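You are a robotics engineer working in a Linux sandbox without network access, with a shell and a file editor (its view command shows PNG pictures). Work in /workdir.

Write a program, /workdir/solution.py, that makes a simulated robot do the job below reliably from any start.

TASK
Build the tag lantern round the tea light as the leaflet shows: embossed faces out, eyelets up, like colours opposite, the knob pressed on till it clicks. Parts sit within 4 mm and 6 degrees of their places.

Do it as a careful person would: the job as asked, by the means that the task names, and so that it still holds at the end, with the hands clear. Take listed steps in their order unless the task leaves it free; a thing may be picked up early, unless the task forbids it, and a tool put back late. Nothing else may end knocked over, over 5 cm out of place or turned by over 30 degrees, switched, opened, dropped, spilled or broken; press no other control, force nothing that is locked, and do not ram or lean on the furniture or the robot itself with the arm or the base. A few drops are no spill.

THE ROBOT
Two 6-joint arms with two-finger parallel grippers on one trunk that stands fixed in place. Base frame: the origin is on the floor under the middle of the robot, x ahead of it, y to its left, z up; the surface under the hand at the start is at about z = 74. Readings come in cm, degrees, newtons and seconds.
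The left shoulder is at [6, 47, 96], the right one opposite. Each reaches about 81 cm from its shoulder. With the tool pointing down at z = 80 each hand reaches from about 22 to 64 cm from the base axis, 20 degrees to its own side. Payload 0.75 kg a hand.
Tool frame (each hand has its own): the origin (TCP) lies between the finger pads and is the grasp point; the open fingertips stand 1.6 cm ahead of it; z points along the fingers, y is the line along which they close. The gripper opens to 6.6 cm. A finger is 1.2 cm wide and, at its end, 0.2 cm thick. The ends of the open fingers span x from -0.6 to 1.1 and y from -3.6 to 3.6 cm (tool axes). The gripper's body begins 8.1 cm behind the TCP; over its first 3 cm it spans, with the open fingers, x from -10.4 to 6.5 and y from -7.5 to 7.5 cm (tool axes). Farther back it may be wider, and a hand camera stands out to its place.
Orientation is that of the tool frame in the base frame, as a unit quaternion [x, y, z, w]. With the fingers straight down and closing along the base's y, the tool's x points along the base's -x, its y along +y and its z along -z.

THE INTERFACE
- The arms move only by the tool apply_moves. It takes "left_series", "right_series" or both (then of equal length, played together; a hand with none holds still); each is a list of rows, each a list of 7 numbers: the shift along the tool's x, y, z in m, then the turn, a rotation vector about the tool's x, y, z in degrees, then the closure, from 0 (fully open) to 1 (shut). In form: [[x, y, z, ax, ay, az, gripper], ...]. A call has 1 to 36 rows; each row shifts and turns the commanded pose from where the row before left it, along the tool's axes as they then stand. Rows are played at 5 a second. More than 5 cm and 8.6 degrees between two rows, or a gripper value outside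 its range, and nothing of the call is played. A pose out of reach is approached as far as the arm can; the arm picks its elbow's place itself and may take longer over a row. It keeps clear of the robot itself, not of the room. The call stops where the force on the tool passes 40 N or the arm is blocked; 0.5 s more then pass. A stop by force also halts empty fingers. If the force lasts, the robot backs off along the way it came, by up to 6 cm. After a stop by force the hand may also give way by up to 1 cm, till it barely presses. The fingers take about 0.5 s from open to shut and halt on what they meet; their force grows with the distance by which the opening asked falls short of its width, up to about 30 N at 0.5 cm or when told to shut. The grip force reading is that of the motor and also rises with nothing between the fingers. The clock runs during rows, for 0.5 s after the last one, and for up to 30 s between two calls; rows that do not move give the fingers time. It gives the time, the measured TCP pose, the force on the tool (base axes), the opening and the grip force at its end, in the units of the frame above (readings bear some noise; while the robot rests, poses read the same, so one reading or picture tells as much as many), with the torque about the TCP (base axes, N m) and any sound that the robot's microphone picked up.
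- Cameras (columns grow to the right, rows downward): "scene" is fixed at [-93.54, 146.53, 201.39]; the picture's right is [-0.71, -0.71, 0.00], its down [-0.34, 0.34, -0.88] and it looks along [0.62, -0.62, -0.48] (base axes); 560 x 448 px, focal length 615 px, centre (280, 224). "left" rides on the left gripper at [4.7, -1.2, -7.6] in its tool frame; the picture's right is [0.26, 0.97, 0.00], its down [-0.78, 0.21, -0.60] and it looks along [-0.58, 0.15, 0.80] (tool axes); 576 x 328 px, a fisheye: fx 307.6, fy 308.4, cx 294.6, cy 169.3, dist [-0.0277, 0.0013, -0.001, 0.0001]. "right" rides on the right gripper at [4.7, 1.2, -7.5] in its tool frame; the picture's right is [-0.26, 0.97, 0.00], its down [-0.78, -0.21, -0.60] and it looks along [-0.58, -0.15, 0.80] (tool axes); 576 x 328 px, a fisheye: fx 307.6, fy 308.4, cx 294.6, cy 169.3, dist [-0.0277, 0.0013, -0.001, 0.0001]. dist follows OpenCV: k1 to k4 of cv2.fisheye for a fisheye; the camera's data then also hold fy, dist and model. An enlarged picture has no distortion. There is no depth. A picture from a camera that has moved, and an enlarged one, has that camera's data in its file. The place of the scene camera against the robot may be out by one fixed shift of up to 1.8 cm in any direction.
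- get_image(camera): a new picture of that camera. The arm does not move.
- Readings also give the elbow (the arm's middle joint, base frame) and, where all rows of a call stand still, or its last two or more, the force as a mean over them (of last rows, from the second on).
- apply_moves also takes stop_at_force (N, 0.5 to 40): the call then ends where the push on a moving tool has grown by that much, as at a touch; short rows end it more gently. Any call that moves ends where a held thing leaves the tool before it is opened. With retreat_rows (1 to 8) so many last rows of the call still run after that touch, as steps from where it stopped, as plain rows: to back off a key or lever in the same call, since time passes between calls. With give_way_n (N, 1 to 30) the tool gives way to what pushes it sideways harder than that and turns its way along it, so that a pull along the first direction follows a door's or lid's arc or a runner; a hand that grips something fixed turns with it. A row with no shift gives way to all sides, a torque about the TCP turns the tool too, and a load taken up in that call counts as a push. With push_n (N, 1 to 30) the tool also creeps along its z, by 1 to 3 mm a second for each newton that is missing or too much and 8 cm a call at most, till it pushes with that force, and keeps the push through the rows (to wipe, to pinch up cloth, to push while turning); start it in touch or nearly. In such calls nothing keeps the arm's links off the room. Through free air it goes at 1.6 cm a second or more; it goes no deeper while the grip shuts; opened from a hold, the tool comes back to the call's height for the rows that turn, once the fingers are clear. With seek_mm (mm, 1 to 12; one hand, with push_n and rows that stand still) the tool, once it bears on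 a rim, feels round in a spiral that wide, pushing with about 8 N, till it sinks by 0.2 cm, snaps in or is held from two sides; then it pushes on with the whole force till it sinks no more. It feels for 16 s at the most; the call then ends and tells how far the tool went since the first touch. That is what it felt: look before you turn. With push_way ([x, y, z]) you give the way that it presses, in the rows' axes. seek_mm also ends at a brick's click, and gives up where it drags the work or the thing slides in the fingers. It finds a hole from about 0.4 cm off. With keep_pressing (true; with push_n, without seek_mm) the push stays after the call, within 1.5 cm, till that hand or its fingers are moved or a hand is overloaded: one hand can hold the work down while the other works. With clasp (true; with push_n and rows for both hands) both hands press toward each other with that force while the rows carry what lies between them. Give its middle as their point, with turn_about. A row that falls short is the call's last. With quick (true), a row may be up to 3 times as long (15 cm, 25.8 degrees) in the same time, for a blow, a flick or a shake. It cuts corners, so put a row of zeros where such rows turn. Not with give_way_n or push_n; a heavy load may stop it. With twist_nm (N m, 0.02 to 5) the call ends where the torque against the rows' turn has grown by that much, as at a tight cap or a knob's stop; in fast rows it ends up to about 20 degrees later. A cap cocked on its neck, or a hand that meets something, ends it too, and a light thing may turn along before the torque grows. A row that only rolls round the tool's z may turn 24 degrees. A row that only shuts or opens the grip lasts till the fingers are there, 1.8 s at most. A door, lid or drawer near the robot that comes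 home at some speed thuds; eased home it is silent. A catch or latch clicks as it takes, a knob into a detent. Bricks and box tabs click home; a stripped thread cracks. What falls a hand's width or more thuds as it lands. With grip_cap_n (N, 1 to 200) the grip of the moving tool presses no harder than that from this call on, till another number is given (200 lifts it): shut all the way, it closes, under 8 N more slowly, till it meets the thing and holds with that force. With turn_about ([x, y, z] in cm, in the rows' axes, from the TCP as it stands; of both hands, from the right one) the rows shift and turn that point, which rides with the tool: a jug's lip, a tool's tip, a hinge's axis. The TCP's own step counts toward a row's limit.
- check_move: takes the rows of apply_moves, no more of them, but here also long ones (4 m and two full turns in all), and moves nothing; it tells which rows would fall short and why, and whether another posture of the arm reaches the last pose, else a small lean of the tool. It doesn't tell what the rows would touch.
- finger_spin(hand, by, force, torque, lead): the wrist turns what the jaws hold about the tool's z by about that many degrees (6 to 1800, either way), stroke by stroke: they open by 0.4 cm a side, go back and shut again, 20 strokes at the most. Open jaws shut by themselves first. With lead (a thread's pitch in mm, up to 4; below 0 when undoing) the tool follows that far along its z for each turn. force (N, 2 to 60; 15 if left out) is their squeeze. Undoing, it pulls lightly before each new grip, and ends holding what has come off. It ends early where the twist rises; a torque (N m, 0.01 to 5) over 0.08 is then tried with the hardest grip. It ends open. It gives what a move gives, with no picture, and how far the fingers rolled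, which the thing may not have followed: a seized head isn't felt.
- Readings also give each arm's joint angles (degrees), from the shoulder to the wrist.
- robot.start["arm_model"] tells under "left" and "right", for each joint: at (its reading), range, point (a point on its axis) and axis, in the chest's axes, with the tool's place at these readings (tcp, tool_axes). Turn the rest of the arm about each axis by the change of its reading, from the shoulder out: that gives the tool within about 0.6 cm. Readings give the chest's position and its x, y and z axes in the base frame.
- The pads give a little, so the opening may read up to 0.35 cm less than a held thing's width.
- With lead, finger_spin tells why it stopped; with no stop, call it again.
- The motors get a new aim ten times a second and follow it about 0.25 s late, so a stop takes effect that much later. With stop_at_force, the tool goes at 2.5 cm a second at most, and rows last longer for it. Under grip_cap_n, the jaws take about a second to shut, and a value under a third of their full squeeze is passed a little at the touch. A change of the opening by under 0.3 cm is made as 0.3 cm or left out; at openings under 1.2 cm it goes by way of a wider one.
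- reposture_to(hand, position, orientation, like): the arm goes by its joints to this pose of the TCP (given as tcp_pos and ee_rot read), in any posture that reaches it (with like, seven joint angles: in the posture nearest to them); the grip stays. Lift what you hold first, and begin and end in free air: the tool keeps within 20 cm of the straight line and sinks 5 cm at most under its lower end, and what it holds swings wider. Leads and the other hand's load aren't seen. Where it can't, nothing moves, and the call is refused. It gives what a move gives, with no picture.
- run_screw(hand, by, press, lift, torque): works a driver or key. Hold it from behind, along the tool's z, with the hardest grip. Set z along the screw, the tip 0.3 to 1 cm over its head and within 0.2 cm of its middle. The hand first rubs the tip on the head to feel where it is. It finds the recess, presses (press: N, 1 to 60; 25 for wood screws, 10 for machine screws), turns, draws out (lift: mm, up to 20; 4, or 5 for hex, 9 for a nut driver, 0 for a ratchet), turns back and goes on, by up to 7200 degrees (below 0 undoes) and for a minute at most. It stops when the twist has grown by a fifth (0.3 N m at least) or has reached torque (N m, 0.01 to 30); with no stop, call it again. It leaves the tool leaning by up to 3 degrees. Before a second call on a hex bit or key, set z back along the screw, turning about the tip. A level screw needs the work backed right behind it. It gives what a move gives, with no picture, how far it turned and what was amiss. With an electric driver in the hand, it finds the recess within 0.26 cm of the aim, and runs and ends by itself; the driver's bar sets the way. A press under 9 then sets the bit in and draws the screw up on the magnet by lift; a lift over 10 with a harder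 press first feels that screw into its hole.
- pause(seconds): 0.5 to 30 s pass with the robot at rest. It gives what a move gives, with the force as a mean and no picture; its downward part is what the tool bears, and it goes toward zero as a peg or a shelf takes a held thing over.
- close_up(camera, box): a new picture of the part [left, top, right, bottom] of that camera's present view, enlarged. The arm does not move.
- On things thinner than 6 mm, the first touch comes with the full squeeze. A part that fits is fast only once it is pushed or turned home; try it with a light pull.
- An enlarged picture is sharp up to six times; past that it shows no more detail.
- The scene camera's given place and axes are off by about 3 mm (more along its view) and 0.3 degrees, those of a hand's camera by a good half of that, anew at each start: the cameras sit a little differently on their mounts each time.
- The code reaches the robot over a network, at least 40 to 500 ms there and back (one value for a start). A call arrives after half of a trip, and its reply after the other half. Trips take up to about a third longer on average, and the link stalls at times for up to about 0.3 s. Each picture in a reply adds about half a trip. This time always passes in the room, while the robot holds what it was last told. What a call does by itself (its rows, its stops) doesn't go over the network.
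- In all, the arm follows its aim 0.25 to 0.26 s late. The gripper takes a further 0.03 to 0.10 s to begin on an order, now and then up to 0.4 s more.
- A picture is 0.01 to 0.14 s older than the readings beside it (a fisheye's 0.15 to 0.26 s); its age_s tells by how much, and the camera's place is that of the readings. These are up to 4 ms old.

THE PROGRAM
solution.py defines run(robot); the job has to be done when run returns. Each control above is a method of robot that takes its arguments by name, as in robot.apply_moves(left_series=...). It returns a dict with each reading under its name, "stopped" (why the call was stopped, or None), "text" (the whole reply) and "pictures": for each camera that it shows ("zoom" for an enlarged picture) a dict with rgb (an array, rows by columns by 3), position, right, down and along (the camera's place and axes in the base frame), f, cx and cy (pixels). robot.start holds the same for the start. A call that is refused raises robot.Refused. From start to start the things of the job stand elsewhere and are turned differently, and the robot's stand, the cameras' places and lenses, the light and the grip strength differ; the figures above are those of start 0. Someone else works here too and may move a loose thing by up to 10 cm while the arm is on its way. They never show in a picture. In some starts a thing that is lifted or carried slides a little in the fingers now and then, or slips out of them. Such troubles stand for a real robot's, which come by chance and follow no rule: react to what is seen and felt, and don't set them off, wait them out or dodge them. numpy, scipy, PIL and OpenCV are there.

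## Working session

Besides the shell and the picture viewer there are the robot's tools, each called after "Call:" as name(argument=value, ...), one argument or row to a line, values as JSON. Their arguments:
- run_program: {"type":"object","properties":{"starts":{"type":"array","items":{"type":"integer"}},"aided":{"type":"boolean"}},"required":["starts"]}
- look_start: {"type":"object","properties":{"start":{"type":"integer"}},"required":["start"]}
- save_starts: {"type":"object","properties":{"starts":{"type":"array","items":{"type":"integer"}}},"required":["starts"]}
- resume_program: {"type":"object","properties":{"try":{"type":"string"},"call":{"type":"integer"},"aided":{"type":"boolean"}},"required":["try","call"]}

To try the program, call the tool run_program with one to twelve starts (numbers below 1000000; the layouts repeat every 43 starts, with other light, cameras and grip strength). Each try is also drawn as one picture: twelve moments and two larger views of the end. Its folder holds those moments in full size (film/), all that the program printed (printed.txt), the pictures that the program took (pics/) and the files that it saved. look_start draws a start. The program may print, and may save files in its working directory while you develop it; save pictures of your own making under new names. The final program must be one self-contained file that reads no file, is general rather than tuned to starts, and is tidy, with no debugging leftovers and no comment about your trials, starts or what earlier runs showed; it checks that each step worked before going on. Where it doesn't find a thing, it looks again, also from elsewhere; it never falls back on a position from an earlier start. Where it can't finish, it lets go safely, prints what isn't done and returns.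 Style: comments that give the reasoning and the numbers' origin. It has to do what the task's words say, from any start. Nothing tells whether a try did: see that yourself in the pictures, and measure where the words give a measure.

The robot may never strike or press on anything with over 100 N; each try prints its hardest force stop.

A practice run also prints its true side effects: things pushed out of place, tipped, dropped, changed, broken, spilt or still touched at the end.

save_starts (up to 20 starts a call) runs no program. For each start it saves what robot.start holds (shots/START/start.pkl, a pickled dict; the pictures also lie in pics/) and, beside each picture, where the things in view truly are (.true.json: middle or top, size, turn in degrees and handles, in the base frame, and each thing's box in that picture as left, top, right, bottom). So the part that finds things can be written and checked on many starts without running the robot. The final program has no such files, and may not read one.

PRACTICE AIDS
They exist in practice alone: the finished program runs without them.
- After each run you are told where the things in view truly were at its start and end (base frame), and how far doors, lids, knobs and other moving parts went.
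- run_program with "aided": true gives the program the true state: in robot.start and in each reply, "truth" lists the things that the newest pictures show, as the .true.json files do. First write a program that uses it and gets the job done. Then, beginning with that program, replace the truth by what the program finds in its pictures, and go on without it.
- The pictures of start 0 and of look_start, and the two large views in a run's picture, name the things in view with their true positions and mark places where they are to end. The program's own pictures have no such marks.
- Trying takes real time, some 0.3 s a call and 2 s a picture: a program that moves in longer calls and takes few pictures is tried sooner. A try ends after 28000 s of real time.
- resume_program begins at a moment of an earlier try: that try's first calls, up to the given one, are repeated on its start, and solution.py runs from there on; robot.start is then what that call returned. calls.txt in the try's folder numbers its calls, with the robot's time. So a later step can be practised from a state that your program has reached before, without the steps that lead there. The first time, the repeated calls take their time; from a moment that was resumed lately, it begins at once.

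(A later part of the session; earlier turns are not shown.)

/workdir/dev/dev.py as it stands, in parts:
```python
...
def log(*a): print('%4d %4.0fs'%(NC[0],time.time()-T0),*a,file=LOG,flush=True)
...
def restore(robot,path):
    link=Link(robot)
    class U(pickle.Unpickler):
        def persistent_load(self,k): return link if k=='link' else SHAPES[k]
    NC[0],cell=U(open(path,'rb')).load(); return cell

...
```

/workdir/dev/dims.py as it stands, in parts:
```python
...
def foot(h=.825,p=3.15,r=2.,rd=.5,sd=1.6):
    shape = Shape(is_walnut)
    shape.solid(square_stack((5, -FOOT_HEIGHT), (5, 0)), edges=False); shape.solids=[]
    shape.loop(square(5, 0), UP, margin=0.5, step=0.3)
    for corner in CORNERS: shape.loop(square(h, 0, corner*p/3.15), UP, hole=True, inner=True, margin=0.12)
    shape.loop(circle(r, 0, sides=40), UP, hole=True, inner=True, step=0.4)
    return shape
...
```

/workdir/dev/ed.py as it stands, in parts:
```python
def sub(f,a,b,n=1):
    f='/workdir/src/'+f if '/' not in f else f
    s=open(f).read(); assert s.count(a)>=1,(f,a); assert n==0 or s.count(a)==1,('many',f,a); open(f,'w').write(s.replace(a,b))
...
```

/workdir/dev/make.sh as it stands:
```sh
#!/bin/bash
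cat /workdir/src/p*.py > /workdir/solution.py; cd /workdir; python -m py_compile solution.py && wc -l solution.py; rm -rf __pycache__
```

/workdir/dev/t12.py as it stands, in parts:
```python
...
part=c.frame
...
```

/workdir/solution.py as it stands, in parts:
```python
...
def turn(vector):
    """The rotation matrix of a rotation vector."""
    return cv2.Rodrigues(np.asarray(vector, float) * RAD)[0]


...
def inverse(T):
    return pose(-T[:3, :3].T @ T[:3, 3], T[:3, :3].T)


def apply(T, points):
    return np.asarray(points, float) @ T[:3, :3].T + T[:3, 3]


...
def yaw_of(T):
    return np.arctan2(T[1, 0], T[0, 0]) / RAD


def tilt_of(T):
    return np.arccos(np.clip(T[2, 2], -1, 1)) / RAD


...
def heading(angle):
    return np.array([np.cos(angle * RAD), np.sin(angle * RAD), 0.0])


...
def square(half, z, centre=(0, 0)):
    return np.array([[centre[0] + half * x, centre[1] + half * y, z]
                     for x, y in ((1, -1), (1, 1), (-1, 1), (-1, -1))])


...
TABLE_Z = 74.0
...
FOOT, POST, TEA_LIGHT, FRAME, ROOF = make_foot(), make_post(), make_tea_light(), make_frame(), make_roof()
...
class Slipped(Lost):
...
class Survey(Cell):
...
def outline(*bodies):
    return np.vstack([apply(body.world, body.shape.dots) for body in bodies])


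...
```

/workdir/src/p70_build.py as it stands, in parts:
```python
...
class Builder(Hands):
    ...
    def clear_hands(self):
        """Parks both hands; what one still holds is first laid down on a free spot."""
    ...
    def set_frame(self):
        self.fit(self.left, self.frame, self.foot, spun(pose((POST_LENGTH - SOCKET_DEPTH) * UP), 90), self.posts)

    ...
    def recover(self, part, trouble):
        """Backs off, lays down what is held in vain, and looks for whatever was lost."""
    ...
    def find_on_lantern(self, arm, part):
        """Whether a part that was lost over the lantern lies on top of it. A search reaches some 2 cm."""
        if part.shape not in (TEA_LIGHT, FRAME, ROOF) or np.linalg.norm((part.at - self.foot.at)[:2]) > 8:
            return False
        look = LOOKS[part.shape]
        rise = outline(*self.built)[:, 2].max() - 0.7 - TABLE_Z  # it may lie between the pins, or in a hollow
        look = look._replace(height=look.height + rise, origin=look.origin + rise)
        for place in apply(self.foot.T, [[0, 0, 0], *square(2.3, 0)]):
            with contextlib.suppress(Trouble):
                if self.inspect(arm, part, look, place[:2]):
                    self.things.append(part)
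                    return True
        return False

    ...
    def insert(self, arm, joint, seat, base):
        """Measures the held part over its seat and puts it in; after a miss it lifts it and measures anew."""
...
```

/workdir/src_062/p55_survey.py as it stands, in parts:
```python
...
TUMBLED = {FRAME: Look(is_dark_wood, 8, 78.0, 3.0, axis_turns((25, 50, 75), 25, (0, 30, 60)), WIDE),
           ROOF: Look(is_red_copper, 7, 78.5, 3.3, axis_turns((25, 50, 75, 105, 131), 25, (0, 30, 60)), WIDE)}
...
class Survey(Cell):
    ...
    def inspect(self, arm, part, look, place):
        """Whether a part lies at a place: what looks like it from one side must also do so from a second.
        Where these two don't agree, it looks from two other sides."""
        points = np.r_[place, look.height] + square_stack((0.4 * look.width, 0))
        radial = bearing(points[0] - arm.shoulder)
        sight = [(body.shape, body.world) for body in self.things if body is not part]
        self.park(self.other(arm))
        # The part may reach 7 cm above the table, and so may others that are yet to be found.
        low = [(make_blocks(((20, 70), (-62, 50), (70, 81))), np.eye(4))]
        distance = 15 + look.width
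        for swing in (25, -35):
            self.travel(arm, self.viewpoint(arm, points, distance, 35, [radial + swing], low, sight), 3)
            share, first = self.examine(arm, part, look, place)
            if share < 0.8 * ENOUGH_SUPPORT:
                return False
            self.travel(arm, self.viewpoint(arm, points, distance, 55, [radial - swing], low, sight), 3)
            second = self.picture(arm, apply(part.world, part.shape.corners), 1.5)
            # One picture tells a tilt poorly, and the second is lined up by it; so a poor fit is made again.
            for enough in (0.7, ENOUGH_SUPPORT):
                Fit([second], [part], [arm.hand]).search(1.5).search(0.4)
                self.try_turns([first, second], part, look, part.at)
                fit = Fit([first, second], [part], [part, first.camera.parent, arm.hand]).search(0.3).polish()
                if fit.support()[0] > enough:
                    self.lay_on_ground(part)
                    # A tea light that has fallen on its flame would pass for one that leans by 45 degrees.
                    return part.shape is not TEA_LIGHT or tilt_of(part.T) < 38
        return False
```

```bash
cd /workdir; cat src/p30_vision.py; sed -n 1,122p src/p10_geometry.py | grep -n -A14 "^class Body"
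```

```text
# ======================================================================================
# Vision: poses are found by laying the shapes' edges on the edges in the pictures.
# ======================================================================================

class Body:
    """A frame with an uncertain pose against its parent (the base if there is none).

    `doubt` is the spread of that pose along and about its own axes."""

    def __init__(self, T, shape=None, parent=None, doubt=(0,) * 6, name=""):
        self.T, self.shape, self.parent, self.name = T, shape, parent, name
        self.doubt = np.array(doubt, float)

    @property
    def world(self):
        return self.T if self.parent is None else self.parent.world @ self.T

    @property
    def at(self):
        return self.world[:3, 3]

    @property
    def middle(self):
        return apply(self.world, (self.shape.low + self.shape.high) / 2)

    def attach(self, parent):
        """Changes the parent and leaves the body where it is."""
        self.T, self.parent = self.world if parent is None else inverse(parent.world) @ self.world, parent

    def rides_on(self, other):
        return self is other or (self.parent is not None and self.parent.rides_on(other))


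def put(bodies, poses):
    for body, T in zip(bodies, poses):
        body.T = T


def best_of(body, starts, attempt):
    """Makes an attempt at fitting a body from each start; keeps the pose that it rates best, and tells that rating."""
    tries = []
    for start in starts:
        body.T = start
        tries.append((attempt(), body.T))
    rating, body.T = max(tries, key=lambda tried: tried[0])
    return rating


class View:
    """A picture, the camera that took it, and the bodies that may stand in its way."""

    def __init__(self, picture, camera, blockers=(), gain=1.0):
        self.lens = {key: value for key, value in picture.items() if key != "rgb"}
        self.rgb = picture["rgb"].astype(np.float32) * np.float32(gain)
        self.soft = cv2.GaussianBlur(self.rgb, (0, 0), 0.9)
        self.camera, self.blockers = camera, list(blockers)
        self.size = np.array(self.rgb.shape[1::-1])

    def project(self, points):
        return project(self.lens, apply(inverse(self.camera.world), points))

    def sees(self, points, bodies=(), border=3):
        eye = self.camera.world
        pixels = self.project(points)
        seen = ((pixels > border) & (pixels < self.size - border)).all(1) & ((points - eye[:3, 3]) @ eye[:3, 2] > 1)
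        blockers = [(body.shape, body.world) for body in dict.fromkeys([*bodies, *self.blockers])]
        seen[seen] = in_sight(eye[:3, 3], points[seen], blockers)
        return seen

    def colours(self, pixels):
        grid = (np.asarray(pixels) - 0.5).astype(np.float32)
        flat = grid.reshape(len(grid), -1, 2)
        taken = cv2.remap(self.soft, flat[..., 0], flat[..., 1], cv2.INTER_LINEAR, borderMode=cv2.BORDER_REPLICATE)
        return taken.reshape(grid.shape[:-1] + (3,))


def in_sight(eye, points, blockers):
    """Which of the points the eye sees past the blockers, given as (shape, pose)."""
    seen = np.ones(len(points), bool)
    for shape, T in blockers:
        back = inverse(T)
        seen[seen] = ~shape.hides(apply(back, eye), apply(back, points[seen]))
    return seen


def project(lens, points):
    """Pixels of points that are given in the camera's axes."""
    if "dist" in lens:
        radius = np.maximum(np.linalg.norm(points[..., :2], axis=-1), 1e-9)
        angle = np.arctan2(radius, points[..., 2])
        bend = sum(k * np.minimum(angle, 1.6) ** (2 * i + 2) for i, k in enumerate(lens["dist"]))
        scale = angle * (1 + bend) / radius
    else:
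        scale = 1 / np.maximum(points[..., 2], 1e-3)
    return points[..., :2] * scale[..., None] * [lens["f"], lens.get("fy", lens["f"])] + [lens["cx"], lens["cy"]]


class Edges:
    """The edge samples of one body that one view shows, and how they move with the free poses."""

    def __init__(self, view, body, others, free, most=260):
        T, eye = body.world, view.camera.at
        rows = body.shape.samples
        sight = unit(apply(inverse(T), eye) - rows[:, :3])
        facing = np.c_[(sight * rows[:, 6:9]).sum(1), (sight * rows[:, 9:12]).sum(1)]
        smooth, inner, _, sided = rows[:, 12:].T > 0
        outline = facing.min(1) < 0
        keep = np.where(sided, facing[:, 0], facing.max(1)) > 0
        keep &= (outline | ~smooth) & (np.abs((sight * rows[:, 3:6]).sum(1)) < 0.995)
        keep[keep] = view.sees(apply(T, rows[keep, :3]), others)
        index = np.flatnonzero(keep)
        if len(index) > most:
            index = index[np.linspace(0, len(index) - 1, most).astype(int)]
        rows = rows[index]
        self.view, self.body, self.count = view, body, len(index)
        self.outer = ((outline | sided) & ~inner)[index]
        self.colour = rows[:, 14].astype(int)
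        self.mirrors = (sided & (facing[:, 0] < 0.35))[index]  # a glossy face, seen at a grazing angle
        self.points = points = apply(T, rows[:, :3])
        self.pixels = view.project(points)
        slope = np.stack([view.project(points + 0.01 * axis) - self.pixels for axis in np.eye(3)], -1) / 0.01
        self.tangent = unit(np.einsum("nij,nj->ni", slope, rows[:, 3:6] @ T[:3, :3].T))
        normal = self.tangent[:, ::-1] * [1, -1]
        pull = np.einsum("ni,nij->nj", normal, slope)
        away = (rows[:, 6:9] * ~sided[index, None] + rows[:, 9:12]) @ T[:3, :3].T
        outward = np.where((pull * away).sum(1) < 0, -1, 1)[:, None]
        self.normal, pull = normal * outward, pull * outward
        self.swell = np.linalg.norm(pull, axis=1) * self.outer  # pixels for each cm that the outline grows
        columns = []
        for node in free:
            W = node.world
            sign = int(body.rides_on(node)) - int(view.camera.rides_on(node))
            columns += [sign * pull @ W[:3, :3], sign * RAD * np.cross(points - W[:3, 3], pull) @ W[:3, :3]]
        self.jacobian = np.hstack(columns) if columns else np.zeros((self.count, 0))

    def scan(self, reach):
        """Edge strength (0 to 1) and colour gradient at each pixel step across the samples."""
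        steps = np.arange(-reach - 3, reach + 4)
        across = self.pixels[:, None] + steps[None, :, None] * self.normal[:, None]
        # Averaging along the edge calms the camera's grain and the parts' textures.
        rgb = sum(self.view.colours(across + k * self.tangent[:, None]) for k in (-4, -2, 0, 2, 4)) / 5
        gradient = np.linalg.norm(rgb[:, 4:-2] - rgb[:, 2:-4], axis=-1)
        # A step counts in proportion to the brightness there, so dark parts get their due.
        contrast = gradient / (rgb[:, 3:-3].mean(-1) + 25)
        strength = contrast ** 2 / (contrast ** 2 + 0.11 ** 2)
        own = np.choose(self.colour[:, None], [test(rgb) for test in self.body.shape.colours])
        own = np.maximum(own, 0.8 * self.mirrors[:, None])
        inside, outside = own[:, :-6], own[:, 6:]
        fits = np.where(self.outer[:, None], inside * (1 - 0.35 * outside), 0.3 + 0.7 * np.maximum(inside, outside))
        return strength * fits, gradient


class Fit:
    """Moves the free bodies, within their doubt, until the targets' edges lie on the pictures'."""

    def __init__(self, views, targets, free):
        self.views, self.targets, self.free = views, targets, free
        self.start = [node.T for node in free]
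        self.spread = np.maximum(np.concatenate([node.doubt for node in free]), 1e-4)
        self.random = np.random.default_rng(0)

    def edges(self):
        found = [Edges(view, body, self.targets, self.free) for view in self.views for body in self.targets]
        return [edges for edges in found if edges.count]

    def offset(self):
        """How far the free bodies have gone from their starts, in units of their doubt."""
        gone = [inverse(start) @ node.T for start, node in zip(self.start, self.free)]
        return np.concatenate([np.r_[T[:3, 3], turn_of(T)] for T in gone]) / self.spread

    def move(self, step):
        for node, six in zip(self.free, (step * self.spread).reshape(-1, 6)):
            node.T = node.T @ twist(six)

    def search(self, scale=1.0):
        """A random search that narrows round by round; edges are blurred to match its width."""
        groups = self.edges()
        if not groups:
            return self
        J = np.vstack([edges.jacobian for edges in groups]) * self.spread
        reach = int(np.clip(2.8 * scale * np.percentile(np.linalg.norm(J, axis=1), 85), 6, 110))
        strength = np.vstack([edges.scan(reach)[0] for edges in groups]).astype(np.float32)
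        rows, gone = np.arange(len(J))[None] * strength.shape[1], self.offset()
        # The few samples that alone tell of some direction count more than the many that say the same.
        weight = np.sqrt((J @ np.linalg.inv(J.T @ J + 4 * np.eye(len(gone))) * J).sum(1) + 1e-9)
        weight = (weight / weight.sum()).astype(np.float32)
        tries = self.random.normal(size=(1500, len(gone))) * scale * 1.2
        tries[0] = 0
        blur = reach / 9
        while True:
            table = cv2.dilate(strength, np.ones((1, 2 * int(blur / 2) + 1), np.uint8))
            table = cv2.GaussianBlur(table, (2 * int(2 * blur) + 1, 1), blur * 0.7)
            table -= 0.6 * cv2.blur(table, (2 * int(4 * blur) + 1, 1))  # busy texture is no edge
            table[:, [0, -1]] = 0
            moved = tries.astype(np.float32) @ J.T.astype(np.float32)
            taken = table.ravel()[rows + np.clip(moved + (reach + 0.5), 0, 2 * reach).astype(np.int32)]
            worth = taken @ weight - 0.0015 * ((tries + gone) ** 2).sum(1)
            best = tries[np.argsort(-worth)[:40]]
            if blur < 1.3:
                break
            # New tries scatter round the best ones by about the blur, in every direction that shows.
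            scatter = np.linalg.inv(J.T @ J / len(J) / (0.6 * blur) ** 2 + np.eye(len(gone)) / (0.5 * scale) ** 2)
            noise = self.random.normal(size=(760, len(gone))) @ np.linalg.cholesky(scatter).T
            tries = np.vstack([best, best[(self.random.random(760) ** 2 * 40).astype(int)] + noise])
            blur *= 0.68
        self.move(best[0])
        return self

    def polish(self, reaches=(6, 4, 3)):
        """Robust least squares on the nearest strong edge of each sample."""
        for reach in reaches:
            groups = self.edges()
            if not groups:
                break
            J = np.vstack([edges.jacobian for edges in groups]) * self.spread
            # Blur makes a part look some 0.2 mm larger or smaller; on a small one that would pass for distance.
            J = np.c_[J, np.vstack([0.02 * np.outer(edges.swell, [edges.body is body for body in self.targets])
                                    for edges in groups])]
            miss, weight = (np.concatenate(part) for part in zip(*(nearest_edge(edges, reach) for edges in groups)))
            step, gone = np.zeros(J.shape[1]), np.r_[self.offset(), np.zeros(len(self.targets))]
            for _ in range(5):
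                # Neighbouring samples err alike, so each counts as if it were good to 2 pixels only.
                w = weight / (1 + ((miss - J @ step) / (0.25 * reach)) ** 2) / 2.0 ** 2
                information = J.T @ (J * w[:, None]) + np.eye(len(step))
                step = np.linalg.solve(information, J.T @ (w * miss) - gone)
            self.move(step[:len(self.spread)])
        return self

    def run(self):
        return self.search(1.0).search(0.3).polish()

    def support(self, body=None):
        """The share of the samples in sight that lie on an edge, and how many are in sight."""
        groups = [edges for edges in self.edges() if body in (None, edges.body)]
        if not groups:
            return 0.0, 0
        miss, weight = (np.concatenate(part) for part in zip(*(nearest_edge(edges, 3) for edges in groups)))
        return float(np.mean(ramp(weight, 0.1, 0.4) * (np.abs(miss) < 1.6))), len(miss)

    def merit(self, few, enough):
        """That share, marked down when less than `enough` samples are in sight: `few` may fit by chance."""
        share, count = self.support()
        return share * ramp(count, few, enough)


def nearest_edge(edges, reach):
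    """For each sample: how many pixels outward the best edge lies, and how strong it is."""
    strength, gradient = edges.scan(reach + 1)
    before, here, after = gradient[:, :-2], gradient[:, 1:-1], gradient[:, 2:]
    steps = np.arange(-reach, reach + 1)
    worth = strength[:, 1:-1] * ((here >= before) & (here > after)) * np.exp(-0.5 * (steps / reach) ** 2)
    row, best = np.arange(len(worth)), worth.argmax(1)
    a, b, c = before[row, best], here[row, best], after[row, best]
    return steps[best] + np.clip(0.5 * (a - c) / np.minimum(a - 2 * b + c, -1e-6), -0.5, 0.5), worth[row, best]
```

```bash
cd /workdir/dev; PYTHONPATH=. python - <<'E'
from ed import *
sub('p70_build.py','''        """Whether a part that was lost over the lantern lies on top of it. A search reaches some 2 cm."""''',
'''        """Whether a part that was lost over the lantern lies or hangs on it. A search reaches some 2 cm."""''')
sub('p70_build.py','''        for place in apply(self.foot.T, [[0, 0, 0], *square(2.3, 0)]):
            with contextlib''','''        places = [(look, place) for place in apply(self.foot.T, [[0, 0, 0], *square(2.3, 0)])]
        # The frame may hook a corner of its window on a pin; its middle then hangs beside that post, 3 cm lower.
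        for way in yaw_of(self.foot.T) + np.arange(45, 360, 90) if part is self.frame else []:
            turns = [turn(tilt * heading(way + 90)) @ turn([0, 0, way + yaw])
                     for tilt in (45, 65, 85) for yaw in (25, 45, 65)]
            hanging = TUMBLED[FRAME]._replace(height=TABLE_Z + rise - 2.5, origin=rise - 2.5, turns=turns)
            places.append((hanging, self.foot.at + 5.2 * heading(way)))
        for look, place in places:
            with contextlib''')
sub('p55_survey.py','''                    # A tea light that has fallen on its flame would pass for one that leans by 45 degrees.
                    return part.shape is not TEA_LIGHT or tilt_of(part.T) < 38
        return False
''','''                    return self.is_possible(part)
        return False

    def is_possible(self, part):
        """The dark foot and posts, or a holder's edges, may pass for a tumbled part that would have to lie inside
        them or in the table. A tea light that has fallen on its flame would pass for one that leans by 45 degrees."""
        if part.shape is TEA_LIGHT:
            return tilt_of(part.T) < 38
        middle = apply(inverse(self.foot.T), part.middle)
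        in_lantern = np.abs(middle[:2]).max() < 4.5 and middle[2] < 5 and part.shape in TUMBLED
        return not in_lantern and outline(part)[:, 2].min() > TABLE_Z - 1
''')
E
awk 'length>120' ../src/p*.py; python -c "import dev" && rm -f log.txt moves.txt; cd ..; for s in 645:532 646:570; do cat > dev/r${s%:*}.py <<E
import sys; sys.path.insert(0,'/workdir/dev')
from dev import *
def run(robot):
    try:
        c=restore(robot,'/workdir/runs/066_start${s%:*}/cp_rec${s#*:}.pkl')
        def find(*a): raise SystemError('not on the lantern')
        c.find=find
        c.recover(c.frame,Slipped(c.frame)); del c.find; c.set_frame(); c.clear_hands(); log('ALL DONE')
    except Exception: log(traceback.format_exc())
E
done; cp dev/r645.py solution.py
```

```text
(no output)
```

Call:
resume_program(
  try="066_start645",
  call=532,
  aided=true,
)

```text
start 645: the program ran to its end; ended at 822 s after 0 calls; force stops 0; side effects: none; picture: runs/067_start645/film.png
truly, at the start (base frame, cm): lantern foot middle [44.9, -7.2, 75.1], turned 161.0 degrees; battery tea light middle [33.1, 18.2, 76.6], turned -55.0 degrees; grooved post middle [55.2, 28.2, 81.5], turned -96.0 degrees; grooved post middle [54.5, 22.2, 81.5], turned -96.0 degrees; grooved post middle [53.9, 16.3, 81.5], turned -96.0 degrees; grooved post middle [53.2, 10.3, 81.5], turned -96.0 degrees; pink pierced tag middle [49.0, -28.0, 80.2], turned -90.0 degrees; teal pierced tag middle [49.0, -39.0, 80.2], turned -90.0 degrees; pink pierced tag middle [55.0, -39.0, 80.2], turned -90.0 degrees; teal pierced tag middle [55.0, -28.0, 80.2], turned -90.0 degrees; lantern top frame middle [44.8, 21.8, 75.8], turned 118.0 degrees; copper roof middle [41.0, -21.5, 77.4], turned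 120.0 degrees; roof knob middle [52.1, -34.2, 75.9], turned -27.0 degrees; lantern tag board middle [45.0, -33.5, 75.5], turned -90.0 degrees; inking leaflet middle [68.1, 86.0, 85.3], turned -90.0 degrees
truly, at the end (base frame, cm): lantern foot middle [36.5, -6.4, 75.1], turned -168.0 degrees; grooved post middle [32.8, -4.0, 81.3], turned -168.0 degrees; grooved post middle [39.2, -2.6, 81.3], turned -169.0 degrees; grooved post middle [34.0, -10.1, 81.3], turned -168.0 degrees; grooved post middle [40.3, -8.8, 81.3], turned -169.0 degrees; pink pierced tag middle [37.1, -9.5, 81.6], turned 11.0 degrees; teal pierced tag middle [39.7, -5.8, 81.6], turned 100.0 degrees; pink pierced tag middle [35.8, -3.3, 81.6], turned -168.0 degrees; teal pierced tag middle [33.4, -7.1, 81.6], turned -78.0 degrees; lantern top frame middle [40.2, -1.6, 84.4], turned 134.0 degrees; copper roof middle [41.0, -21.5, 77.4], turned 120.0 degrees; roof knob middle [52.1, -34.2, 75.9], turned -27.0 degrees; lantern tag board middle [45.0, -33.5, 75.5], turned -90.0 degrees; lantern post board middle [45.5, 20.2, 75.1], turned -97.0 degrees
```

```bash
cd /workdir; cp solution_062.py solution.py; d=$(ls -d runs/067_*); grep -E "plan|took|set down|inspect|examine|RECOVER|confirm|DONE|Error" $d/log.txt | cut -c1-230 | head -60
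```

```text
 532  349s !! RECOVER frame Slipped('the frame has slipped out of the fingers') []
    c.recover(c.frame,Slipped(c.frame)); del c.find; c.set_frame(); c.clear_hands(); log('ALL DONE')
AttributeError: Can't get local object 'run.<locals>.find'
```

```bash
cd /workdir; for s in 645:532 646:570; do cat > dev/r${s%:*}.py <<E
import sys; sys.path.insert(0,'/workdir/dev')
from dev import *
_f=Survey.find
def find(*a): raise SystemError('not on the lantern')
def run(robot):
    try:
        c=restore(robot,'/workdir/runs/066_start${s%:*}/cp_rec${s#*:}.pkl')
        Survey.find=find
        c.recover(c.frame,Slipped(c.frame)); Survey.find=_f; c.set_frame(); c.clear_hands(); log('ALL DONE')
    except Exception: log(traceback.format_exc())
E
done; cp dev/r645.py solution.py
```

```text
(no output)
```

Call:
resume_program(
  try="066_start645",
  call=532,
  aided=true,
)

```text
start 645: the program ran to its end; ended at 967 s after 86 calls; force stops 0; side effects: none; picture: runs/068_start645/film.png
truly, at the start (base frame, cm): lantern foot middle [44.9, -7.2, 75.1], turned 161.0 degrees; battery tea light middle [33.1, 18.2, 76.6], turned -55.0 degrees; grooved post middle [55.2, 28.2, 81.5], turned -96.0 degrees; grooved post middle [54.5, 22.2, 81.5], turned -96.0 degrees; grooved post middle [53.9, 16.3, 81.5], turned -96.0 degrees; grooved post middle [53.2, 10.3, 81.5], turned -96.0 degrees; pink pierced tag middle [49.0, -28.0, 80.2], turned -90.0 degrees; teal pierced tag middle [49.0, -39.0, 80.2], turned -90.0 degrees; pink pierced tag middle [55.0, -39.0, 80.2], turned -90.0 degrees; teal pierced tag middle [55.0, -28.0, 80.2], turned -90.0 degrees; lantern top frame middle [44.8, 21.8, 75.8], turned 118.0 degrees; copper roof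 middle [41.0, -21.5, 77.4], turned 120.0 degrees; roof knob middle [52.1, -34.2, 75.9], turned -27.0 degrees; lantern tag board middle [45.0, -33.5, 75.5], turned -90.0 degrees; inking leaflet middle [68.1, 86.0, 85.3], turned -90.0 degrees
truly, at the end (base frame, cm): lantern foot middle [36.5, -6.4, 75.1], turned -168.0 degrees; grooved post middle [32.8, -4.0, 81.3], turned -168.0 degrees; grooved post middle [38.9, -2.7, 81.3], turned -168.0 degrees; grooved post middle [34.0, -10.1, 81.3], turned -168.0 degrees; grooved post middle [40.2, -8.9, 81.3], turned -169.0 degrees; pink pierced tag middle [37.1, -9.5, 81.6], turned 11.0 degrees; teal pierced tag middle [39.6, -5.8, 81.6], turned 101.0 degrees; pink pierced tag middle [35.8, -3.3, 81.6], turned -168.0 degrees; teal pierced tag middle [33.4, -7.1, 81.6], turned -78.0 degrees; lantern top frame middle [36.5, -6.4, 87.7], turned 12.0 degrees; copper roof middle [41.0, -21.5, 77.4], turned 120.0 degrees; roof knob middle [52.1, -34.2, 75.9], turned -27.0 degrees; lantern tag board middle [45.0, -33.5, 75.5], turned -90.0 degrees; lantern post board middle [45.5, 20.2, 75.1], turned -97.0 degrees
```

```bash
cd /workdir; cp solution_062.py solution.py; d=$(ls -d runs/068_*); grep -E "plan|took|set down|inspect|examine|RECOVER|confirm|DONE|Error" $d/log.txt | cut -c1-230 | head -60
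```

```text
 532    3s !! RECOVER frame Slipped('the frame has slipped out of the fingers') []
 539    8s   examine frame 6 [35.35 -6.83] share 0.33
 539    8s inspect False [  0.33 260.  ] frame at [36.09 -7.26 88.54] yaw 1 tilt 6.0 | err [-4.11 -5.66  4.14] yaw -43 true tilt 87
 542   10s   examine frame 6 [37.18 -4.14] share 0.35
 542   10s inspect False [  0.35 260.  ] frame at [35.59 -4.94 88.33] yaw 17 tilt 15.5 | err [-4.61 -3.34  3.93] yaw -27 true tilt 87
 545   12s   examine frame 6 [32.66 -5.01] share 0.38
 545   12s inspect False [  0.38 260.  ] frame at [33.04 -4.65 88.19] yaw 97 tilt 6.2 | err [-7.16 -3.05  3.79] yaw -37 true tilt 87
 548   14s   examine frame 6 [33.53 -9.53] share 0.28
 548   14s inspect False [  0.28 260.  ] frame at [33.47 -8.53 88.25] yaw 7 tilt 3.6 | err [-6.73 -6.93  3.85] yaw -37 true tilt 87
 551   16s   examine frame 6 [38.05 -8.66] share 0.29
 551   16s inspect False [  0.29 260.  ] frame at [36.69 -8.05 88.18] yaw 12 tilt 9.4 | err [-3.51 -6.45  3.78] yaw -32 true tilt 87
 554   19s   examine frame 9 [31.05 -3.92] share 0.39
 554   19s inspect False [  0.39 260.  ] frame at [32.64 -4.46 86.66] yaw -171 tilt 48.7 | err [-7.56 -2.86  2.26] yaw -35 true tilt 87
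 557   22s   examine frame 9 [ 32.44 -11.14] share 0.51
 561   27s   examine frame 9 [ 32.44 -11.14] share 0.31
 561   27s inspect False [  0.31 190.  ] frame at [ 31.92 -11.67  84.34] yaw -31 tilt 98.3 | err [ -8.28 -10.07  -0.06] yaw 15 true tilt 87
 564   31s   examine frame 9 [39.66 -9.75] share 0.48
 568   37s   examine frame 9 [39.66 -9.75] share 0.30
 568   37s inspect False [  0.3 154. ] frame at [39.75 -9.18 84.55] yaw 51 tilt 83.4 | err [-0.45 -7.58  0.15] yaw 7 true tilt 87
 571   40s   examine frame 9 [38.27 -2.53] share 0.99
 573   44s inspect True [  0.92 369.  ] frame at [39.48 -2.06 84.38] yaw 134 tilt 86.1 | err [-0.72 -0.46 -0.02] yaw -0 true tilt 87
 573   44s plan left frame pick lean 66 toward -110 x [-0.82  0.01  0.58] seat lean 30 toward -79 x [-0.16  0.85 -0.5 ] [35.35 -6.83 87.2 ] tilt 0 q [38. 52. 68. 73. 63. 17.] [ 62.  36.  74.  10.  41. -26.]
 584   51s took [  0.5 508. ] open 2.17 F [-4.5, 3.8, 0.9] frame at [39.36 -2.04 84.45] yaw 133 tilt 86.9 | err [-0.74 -0.54 -0.05] yaw -1 true tilt 87
 616   89s confirm True [0.04 0.04 0.15] [0.2 0.  0. ] [   0.92 1040.  ] frame at [35.53 -6.85 87.85] yaw 11 tilt 0.2 | err [-0.97 -0.45  0.15] yaw -1 true tilt 0
 618   94s ALL DONE
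```

```bash
cd /workdir; cp dev/r646.py solution.py
```

```text
(no output)
```

Call:
resume_program(
  try="066_start646",
  call=570,
  aided=true,
)

```text
start 646: the program ran to its end; ended at 1055 s after 63 calls; force stops 0; side effects: none; picture: runs/069_start646/film.png
truly, at the start (base frame, cm): lantern foot middle [50.5, 1.0, 75.1], turned -37.0 degrees; battery tea light middle [51.9, 12.1, 76.3], turned 124.0 degrees; grooved post middle [63.2, 34.3, 81.5], turned -96.0 degrees; grooved post middle [62.6, 28.4, 81.5], turned -96.0 degrees; grooved post middle [62.0, 22.4, 81.5], turned -96.0 degrees; grooved post middle [61.5, 16.4, 81.5], turned -96.0 degrees; pink pierced tag middle [54.0, -23.0, 80.2], turned -90.0 degrees; teal pierced tag middle [54.0, -34.0, 80.2], turned -90.0 degrees; pink pierced tag middle [60.0, -34.0, 80.2], turned -90.0 degrees; teal pierced tag middle [60.0, -23.0, 80.2], turned -90.0 degrees; lantern top frame middle [48.7, 34.2, 76.1], turned 45.0 degrees; copper roof middle [47.6, -16.9, 77.5], turned -84.0 degrees; roof knob middle [47.5, -43.1, 75.1], turned 136.0 degrees; lantern tag board middle [50.0, -28.5, 75.5], turned -90.0 degrees
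truly, at the end (base frame, cm): lantern foot middle [36.8, -6.4, 75.1], turned -79.0 degrees; battery tea light middle [36.8, -6.4, 77.5], turned 133.0 degrees; grooved post middle [33.1, -4.0, 81.3], turned -169.0 degrees; grooved post middle [39.3, -2.7, 81.3], turned -168.0 degrees; grooved post middle [34.3, -10.1, 81.3], turned -169.0 degrees; grooved post middle [40.5, -8.9, 81.3], turned -169.0 degrees; pink pierced tag middle [39.9, -5.8, 81.6], turned 101.0 degrees; teal pierced tag middle [37.4, -9.5, 81.6], turned 11.0 degrees; pink pierced tag middle [33.7, -7.0, 81.6], turned -79.0 degrees; teal pierced tag middle [36.2, -3.3, 81.6], turned -168.0 degrees; lantern top frame middle [36.7, -6.4, 87.7], turned -78.0 degrees; copper roof middle [47.4, -16.9, 77.5], turned -84.0 degrees; lantern tag board middle [49.7, -28.5, 75.5], turned -90.0 degrees; lantern post board middle [53.6, 26.3, 75.1], turned -96.0 degrees
```

```bash
cd /workdir; cp solution_062.py solution.py; d=$(ls -d runs/069_*); grep -E "plan|took|set down|inspect|RECOVER|confirm|DONE|Error" $d/log.txt | cut -c1-230 | head -60; grep -E "RECOVER|confirm|plan" runs/066_start643/log.txt | tail -12 | cut -c1-260
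```

```text
 570  433s !! RECOVER frame Slipped('the frame has slipped out of the fingers') []
 576  438s inspect False [  0.37 260.  ] frame at [36.73 -6.56 88.21] yaw 1 tilt 4.8 | err [-2.67 -4.66  3.01] yaw -36 true tilt 67
 579  440s inspect False [  0.28 260.  ] frame at [39.08 -9.92 87.53] yaw 13 tilt 12.5 | err [-0.32 -8.02  2.33] yaw -24 true tilt 67
 582  444s inspect False [  0.32 260.  ] frame at [37.8  -4.39 87.42] yaw 9 tilt 4.0 | err [-1.6  -2.49  2.22] yaw -28 true tilt 67
 585  446s inspect False [  0.42 260.  ] frame at [35.01 -4.31 88.13] yaw 15 tilt 5.3 | err [-4.39 -2.41  2.93] yaw -22 true tilt 67
 588  448s inspect False [  0.38 260.  ] frame at [ 36.21 -11.17  88.58] yaw 86 tilt 5.4 | err [-3.19 -9.27  3.38] yaw -41 true tilt 67
 593  454s inspect True [  0.93 515.  ] frame at [39.74 -2.11 85.25] yaw 126 tilt 66.8 | err [ 0.34 -0.21  0.05] yaw -1 true tilt 67
 593  454s plan left frame pick lean 55 toward -117 x [-0.79 -0.08  0.61] seat lean 15 toward 11 x [-0.95 -0.18 -0.26] [37.06 -6.5  87.2 ] tilt 0 q [37. 46. 77. 65. 65. 24.] [ 63.  51.  42. -14.  85.  76.]
 603  462s took [  0.58 377.  ] open 2.17 F [-3.4, 2.5, -0.2] frame at [39.73 -2.01 85.19] yaw 126 tilt 66.8 | err [ 0.43 -0.11 -0.01] yaw -1 true tilt 67
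 631  497s confirm True [0.01 0.02 0.21] [ 0.2 -0.2  0.2] [  0.92 880.  ] frame at [37.12 -6.62 87.91] yaw 100 tilt 0.3 | err [ 0.42 -0.22  0.21] yaw -2 true tilt 0
 633  502s ALL DONE
 723 1000s plan NONE roof
 723 1002s plan right roof pick lean 10 toward -12 x [ 0.96 -0.22  0.17] seat lean 1 toward -60 x [-0.5   0.87 -0.02] [ 38.63 -36.11  78.19] tilt 131 q [ 61.  21. 115. -13.  43. -95.] [ 17.  16. 122.  -1.  43.  79.]
 736 1028s !! RECOVER roof Slipped('the roof has slipped out of the fingers') ['keep_trying:235', '<lambda>:223', 'place:252', 'make_way:281', 'lay_anew:281', 'set_down:316', 'travel:114', 'follow:236', 'play:17', 'play:214']
 804 1141s plan NONE roof
 804 1141s plan NONE roof
 804 1149s plan right roof pick lean 41 toward -60 x [ 0.38 -0.65  0.66] seat lean 70 toward 150 x [ 0.3  -0.17 -0.94] [ 35.49 -35.29  76.47] tilt 20 q [ 45.  30. 121. -49.  57. -35.] [   2.   50.   91.   32.  105. -159.]
 825 1185s plan right roof pick lean 1 toward 50 x [-0.56 -0.83 -0.01] seat lean 0 toward 13 x [-0.98 -0.18 -0.  ] [35.4  -6.54 88.2 ] tilt 0 q [ 20.  14. 128.   1.  39. -35.] [53. 31. 71.  1. 79. 43.]
 836 1198s !! RECOVER roof Slipped('the roof has slipped out of the fingers') ['keep_trying:235', '<lambda>:223', 'place:260', 'insert:388', 'travel:114', 'follow:236', 'play:16']
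 845 1210s plan right roof pick lean 0 toward 2 x [-0.97 -0.24 -0.  ] seat lean 0 toward 13 x [-0.98 -0.18 -0.  ] [35.4  -6.54 88.2 ] tilt 0 q [50. 29. 74.  1. 79. 37.] [53. 31. 71.  1. 79. 43.]
 882 1275s confirm True [-0.    0.01 -0.  ] [-0.   0.1  0.1] [   0.67 1040.  ] roof at [35.22 -6.52 89.78] yaw 10 tilt 0.1 | err [ 0.12  0.28 -0.22] yaw -0 true tilt 0
 898 1299s plan right knob pick lean 0 toward 49 x [ 0.06 -1.   -0.01] seat lean 0 toward -32 x [-0.94  0.35 -0.  ] [35.22 -6.53 92.9 ] tilt 0 q [  6.  31. 104.   1.  45. -87.] [53. 30. 69.  1. 83. 74.]
 939 1342s confirm True [-0.03 -0.01  0.13] [-0.2 -0.6  1. ] [  0.78 192.  ] knob at [35.4  -6.26 93.03] yaw -109 tilt 0.7 | err [0.2  0.64 0.03] yaw 35 true tilt 0
```

```bash
cd /workdir && bash dev/make.sh && wc -l solution.py && awk 'length>120' solution.py | head && python -c "import ast;ast.parse(open('solution.py').read())" && cp solution.py solution_070.py && rm -rf src_070 && cp -r src src_070 && diff solution_062.py solution.py
```

```text
2531 solution.py
2531 solution.py
1549,1550c1549
<                     # A tea light that has fallen on its flame would pass for one that leans by 45 degrees.
<                     return part.shape is not TEA_LIGHT or tilt_of(part.T) < 38
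---
>                     return self.is_possible(part)
1552a1552,1560
>     def is_possible(self, part):
>         """The dark foot and posts, or a holder's edges, may pass for a tumbled part that would have to lie inside
>         them or in the table. A tea light that has fallen on its flame would pass for one that leans by 45 degrees."""
>         if part.shape is TEA_LIGHT:
>             return tilt_of(part.T) < 38
>         middle = apply(inverse(self.foot.T), part.middle)
>         in_lantern = np.abs(middle[:2]).max() < 4.5 and middle[2] < 5 and part.shape in TUMBLED
>         return not in_lantern and outline(part)[:, 2].min() > TABLE_Z - 1
> 
1610c1618
<     yield from roof_grips(range(0, 91, 10))
---
>     yield from roof_grips(range(0, 101, 10))
1699a1708,1716
>     def approach(self, arm, part, lying, grip, width, obstacles):
>         """The hand's stations for taking a part that is `lying` in a pose, or None if one of them isn't free."""
>         T, opening = lying @ grip, open_for(width)
>         if T[2, 2] > -0.3:
>             return None
>         stations = [(T, opening), (shifted(T, 4 * UP), round(width, 1)),
>                     (T @ pose([0, 0, -stand_off(part, grip, opening)]), opening)]
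>         return stations if self.choose(arm, [(0, stations, True)], obstacles) else None
> 
1707,1710c1724,1725
<                 T, opening, shut = part.world @ grip, open_for(width), round(width, 1)
<                 taking = [] if arm.held else [(T, opening), (shifted(T, 4 * UP), shut),
<                                               (T @ pose([0, 0, -stand_off(part, grip, opening)]), opening)]
<                 if taking and (T[2, 2] > -0.3 or not self.choose(arm, [(0, taking, True)], obstacles)):
---
>                 taking = [] if arm.held else self.approach(arm, part, part.world, grip, width, obstacles)
>                 if taking is None:
1715c1730
<                         leaving = [(T, loose), (T @ pose([0, 0, -5]), loose), (shifted(T, rise * UP), shut)]
---
>                         leaving = [(T, loose), (T @ pose([0, 0, -5]), loose), (shifted(T, rise * UP), round(width, 1))]
1796a1812,1817
>         def offers_cupola(T):
>             """A roof that stays upside down must then be free for the one grip that can turn it over."""
>             return tilt_of(part.world) > 100 and any(
>                 self.approach(user, part, T, grip, width, self.obstacles(user, [part]))
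>                 for _, grip, width in roof_grips([100]))
> 
1804c1825,1827
<                     yield cost + astray / 20 + rank / 20 + 3 * tried, resting(part.shape, R, spot)
---
>                     seat = resting(part.shape, R, spot)
>                     if tilt < 131 or offers_cupola(seat):
>                         yield cost + astray / 20 + rank / 20 + 3 * tried, seat
2283c2306
<         """Whether a part that was lost over the lantern lies on top of it. A search reaches some 2 cm."""
---
>         """Whether a part that was lost over the lantern lies or hangs on it. A search reaches some 2 cm."""
2289c2312,2319
<         for place in apply(self.foot.T, [[0, 0, 0], *square(2.3, 0)]):
---
>         places = [(look, place) for place in apply(self.foot.T, [[0, 0, 0], *square(2.3, 0)])]
>         # The frame may hook a corner of its window on a pin; its middle then hangs beside that post, 3 cm lower.
>         for way in yaw_of(self.foot.T) + np.arange(45, 360, 90) if part is self.frame else []:
>             turns = [turn(tilt * heading(way + 90)) @ turn([0, 0, way + yaw])
>                      for tilt in (45, 65, 85) for yaw in (25, 45, 65)]
>             hanging = TUMBLED[FRAME]._replace(height=TABLE_Z + rise - 2.5, origin=rise - 2.5, turns=turns)
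>             places.append((hanging, self.foot.at + 5.2 * heading(way)))
>         for look, place in places:
2373c2403
<                 if body.shape is POST:
---
>                 if part.name == "tag":
```

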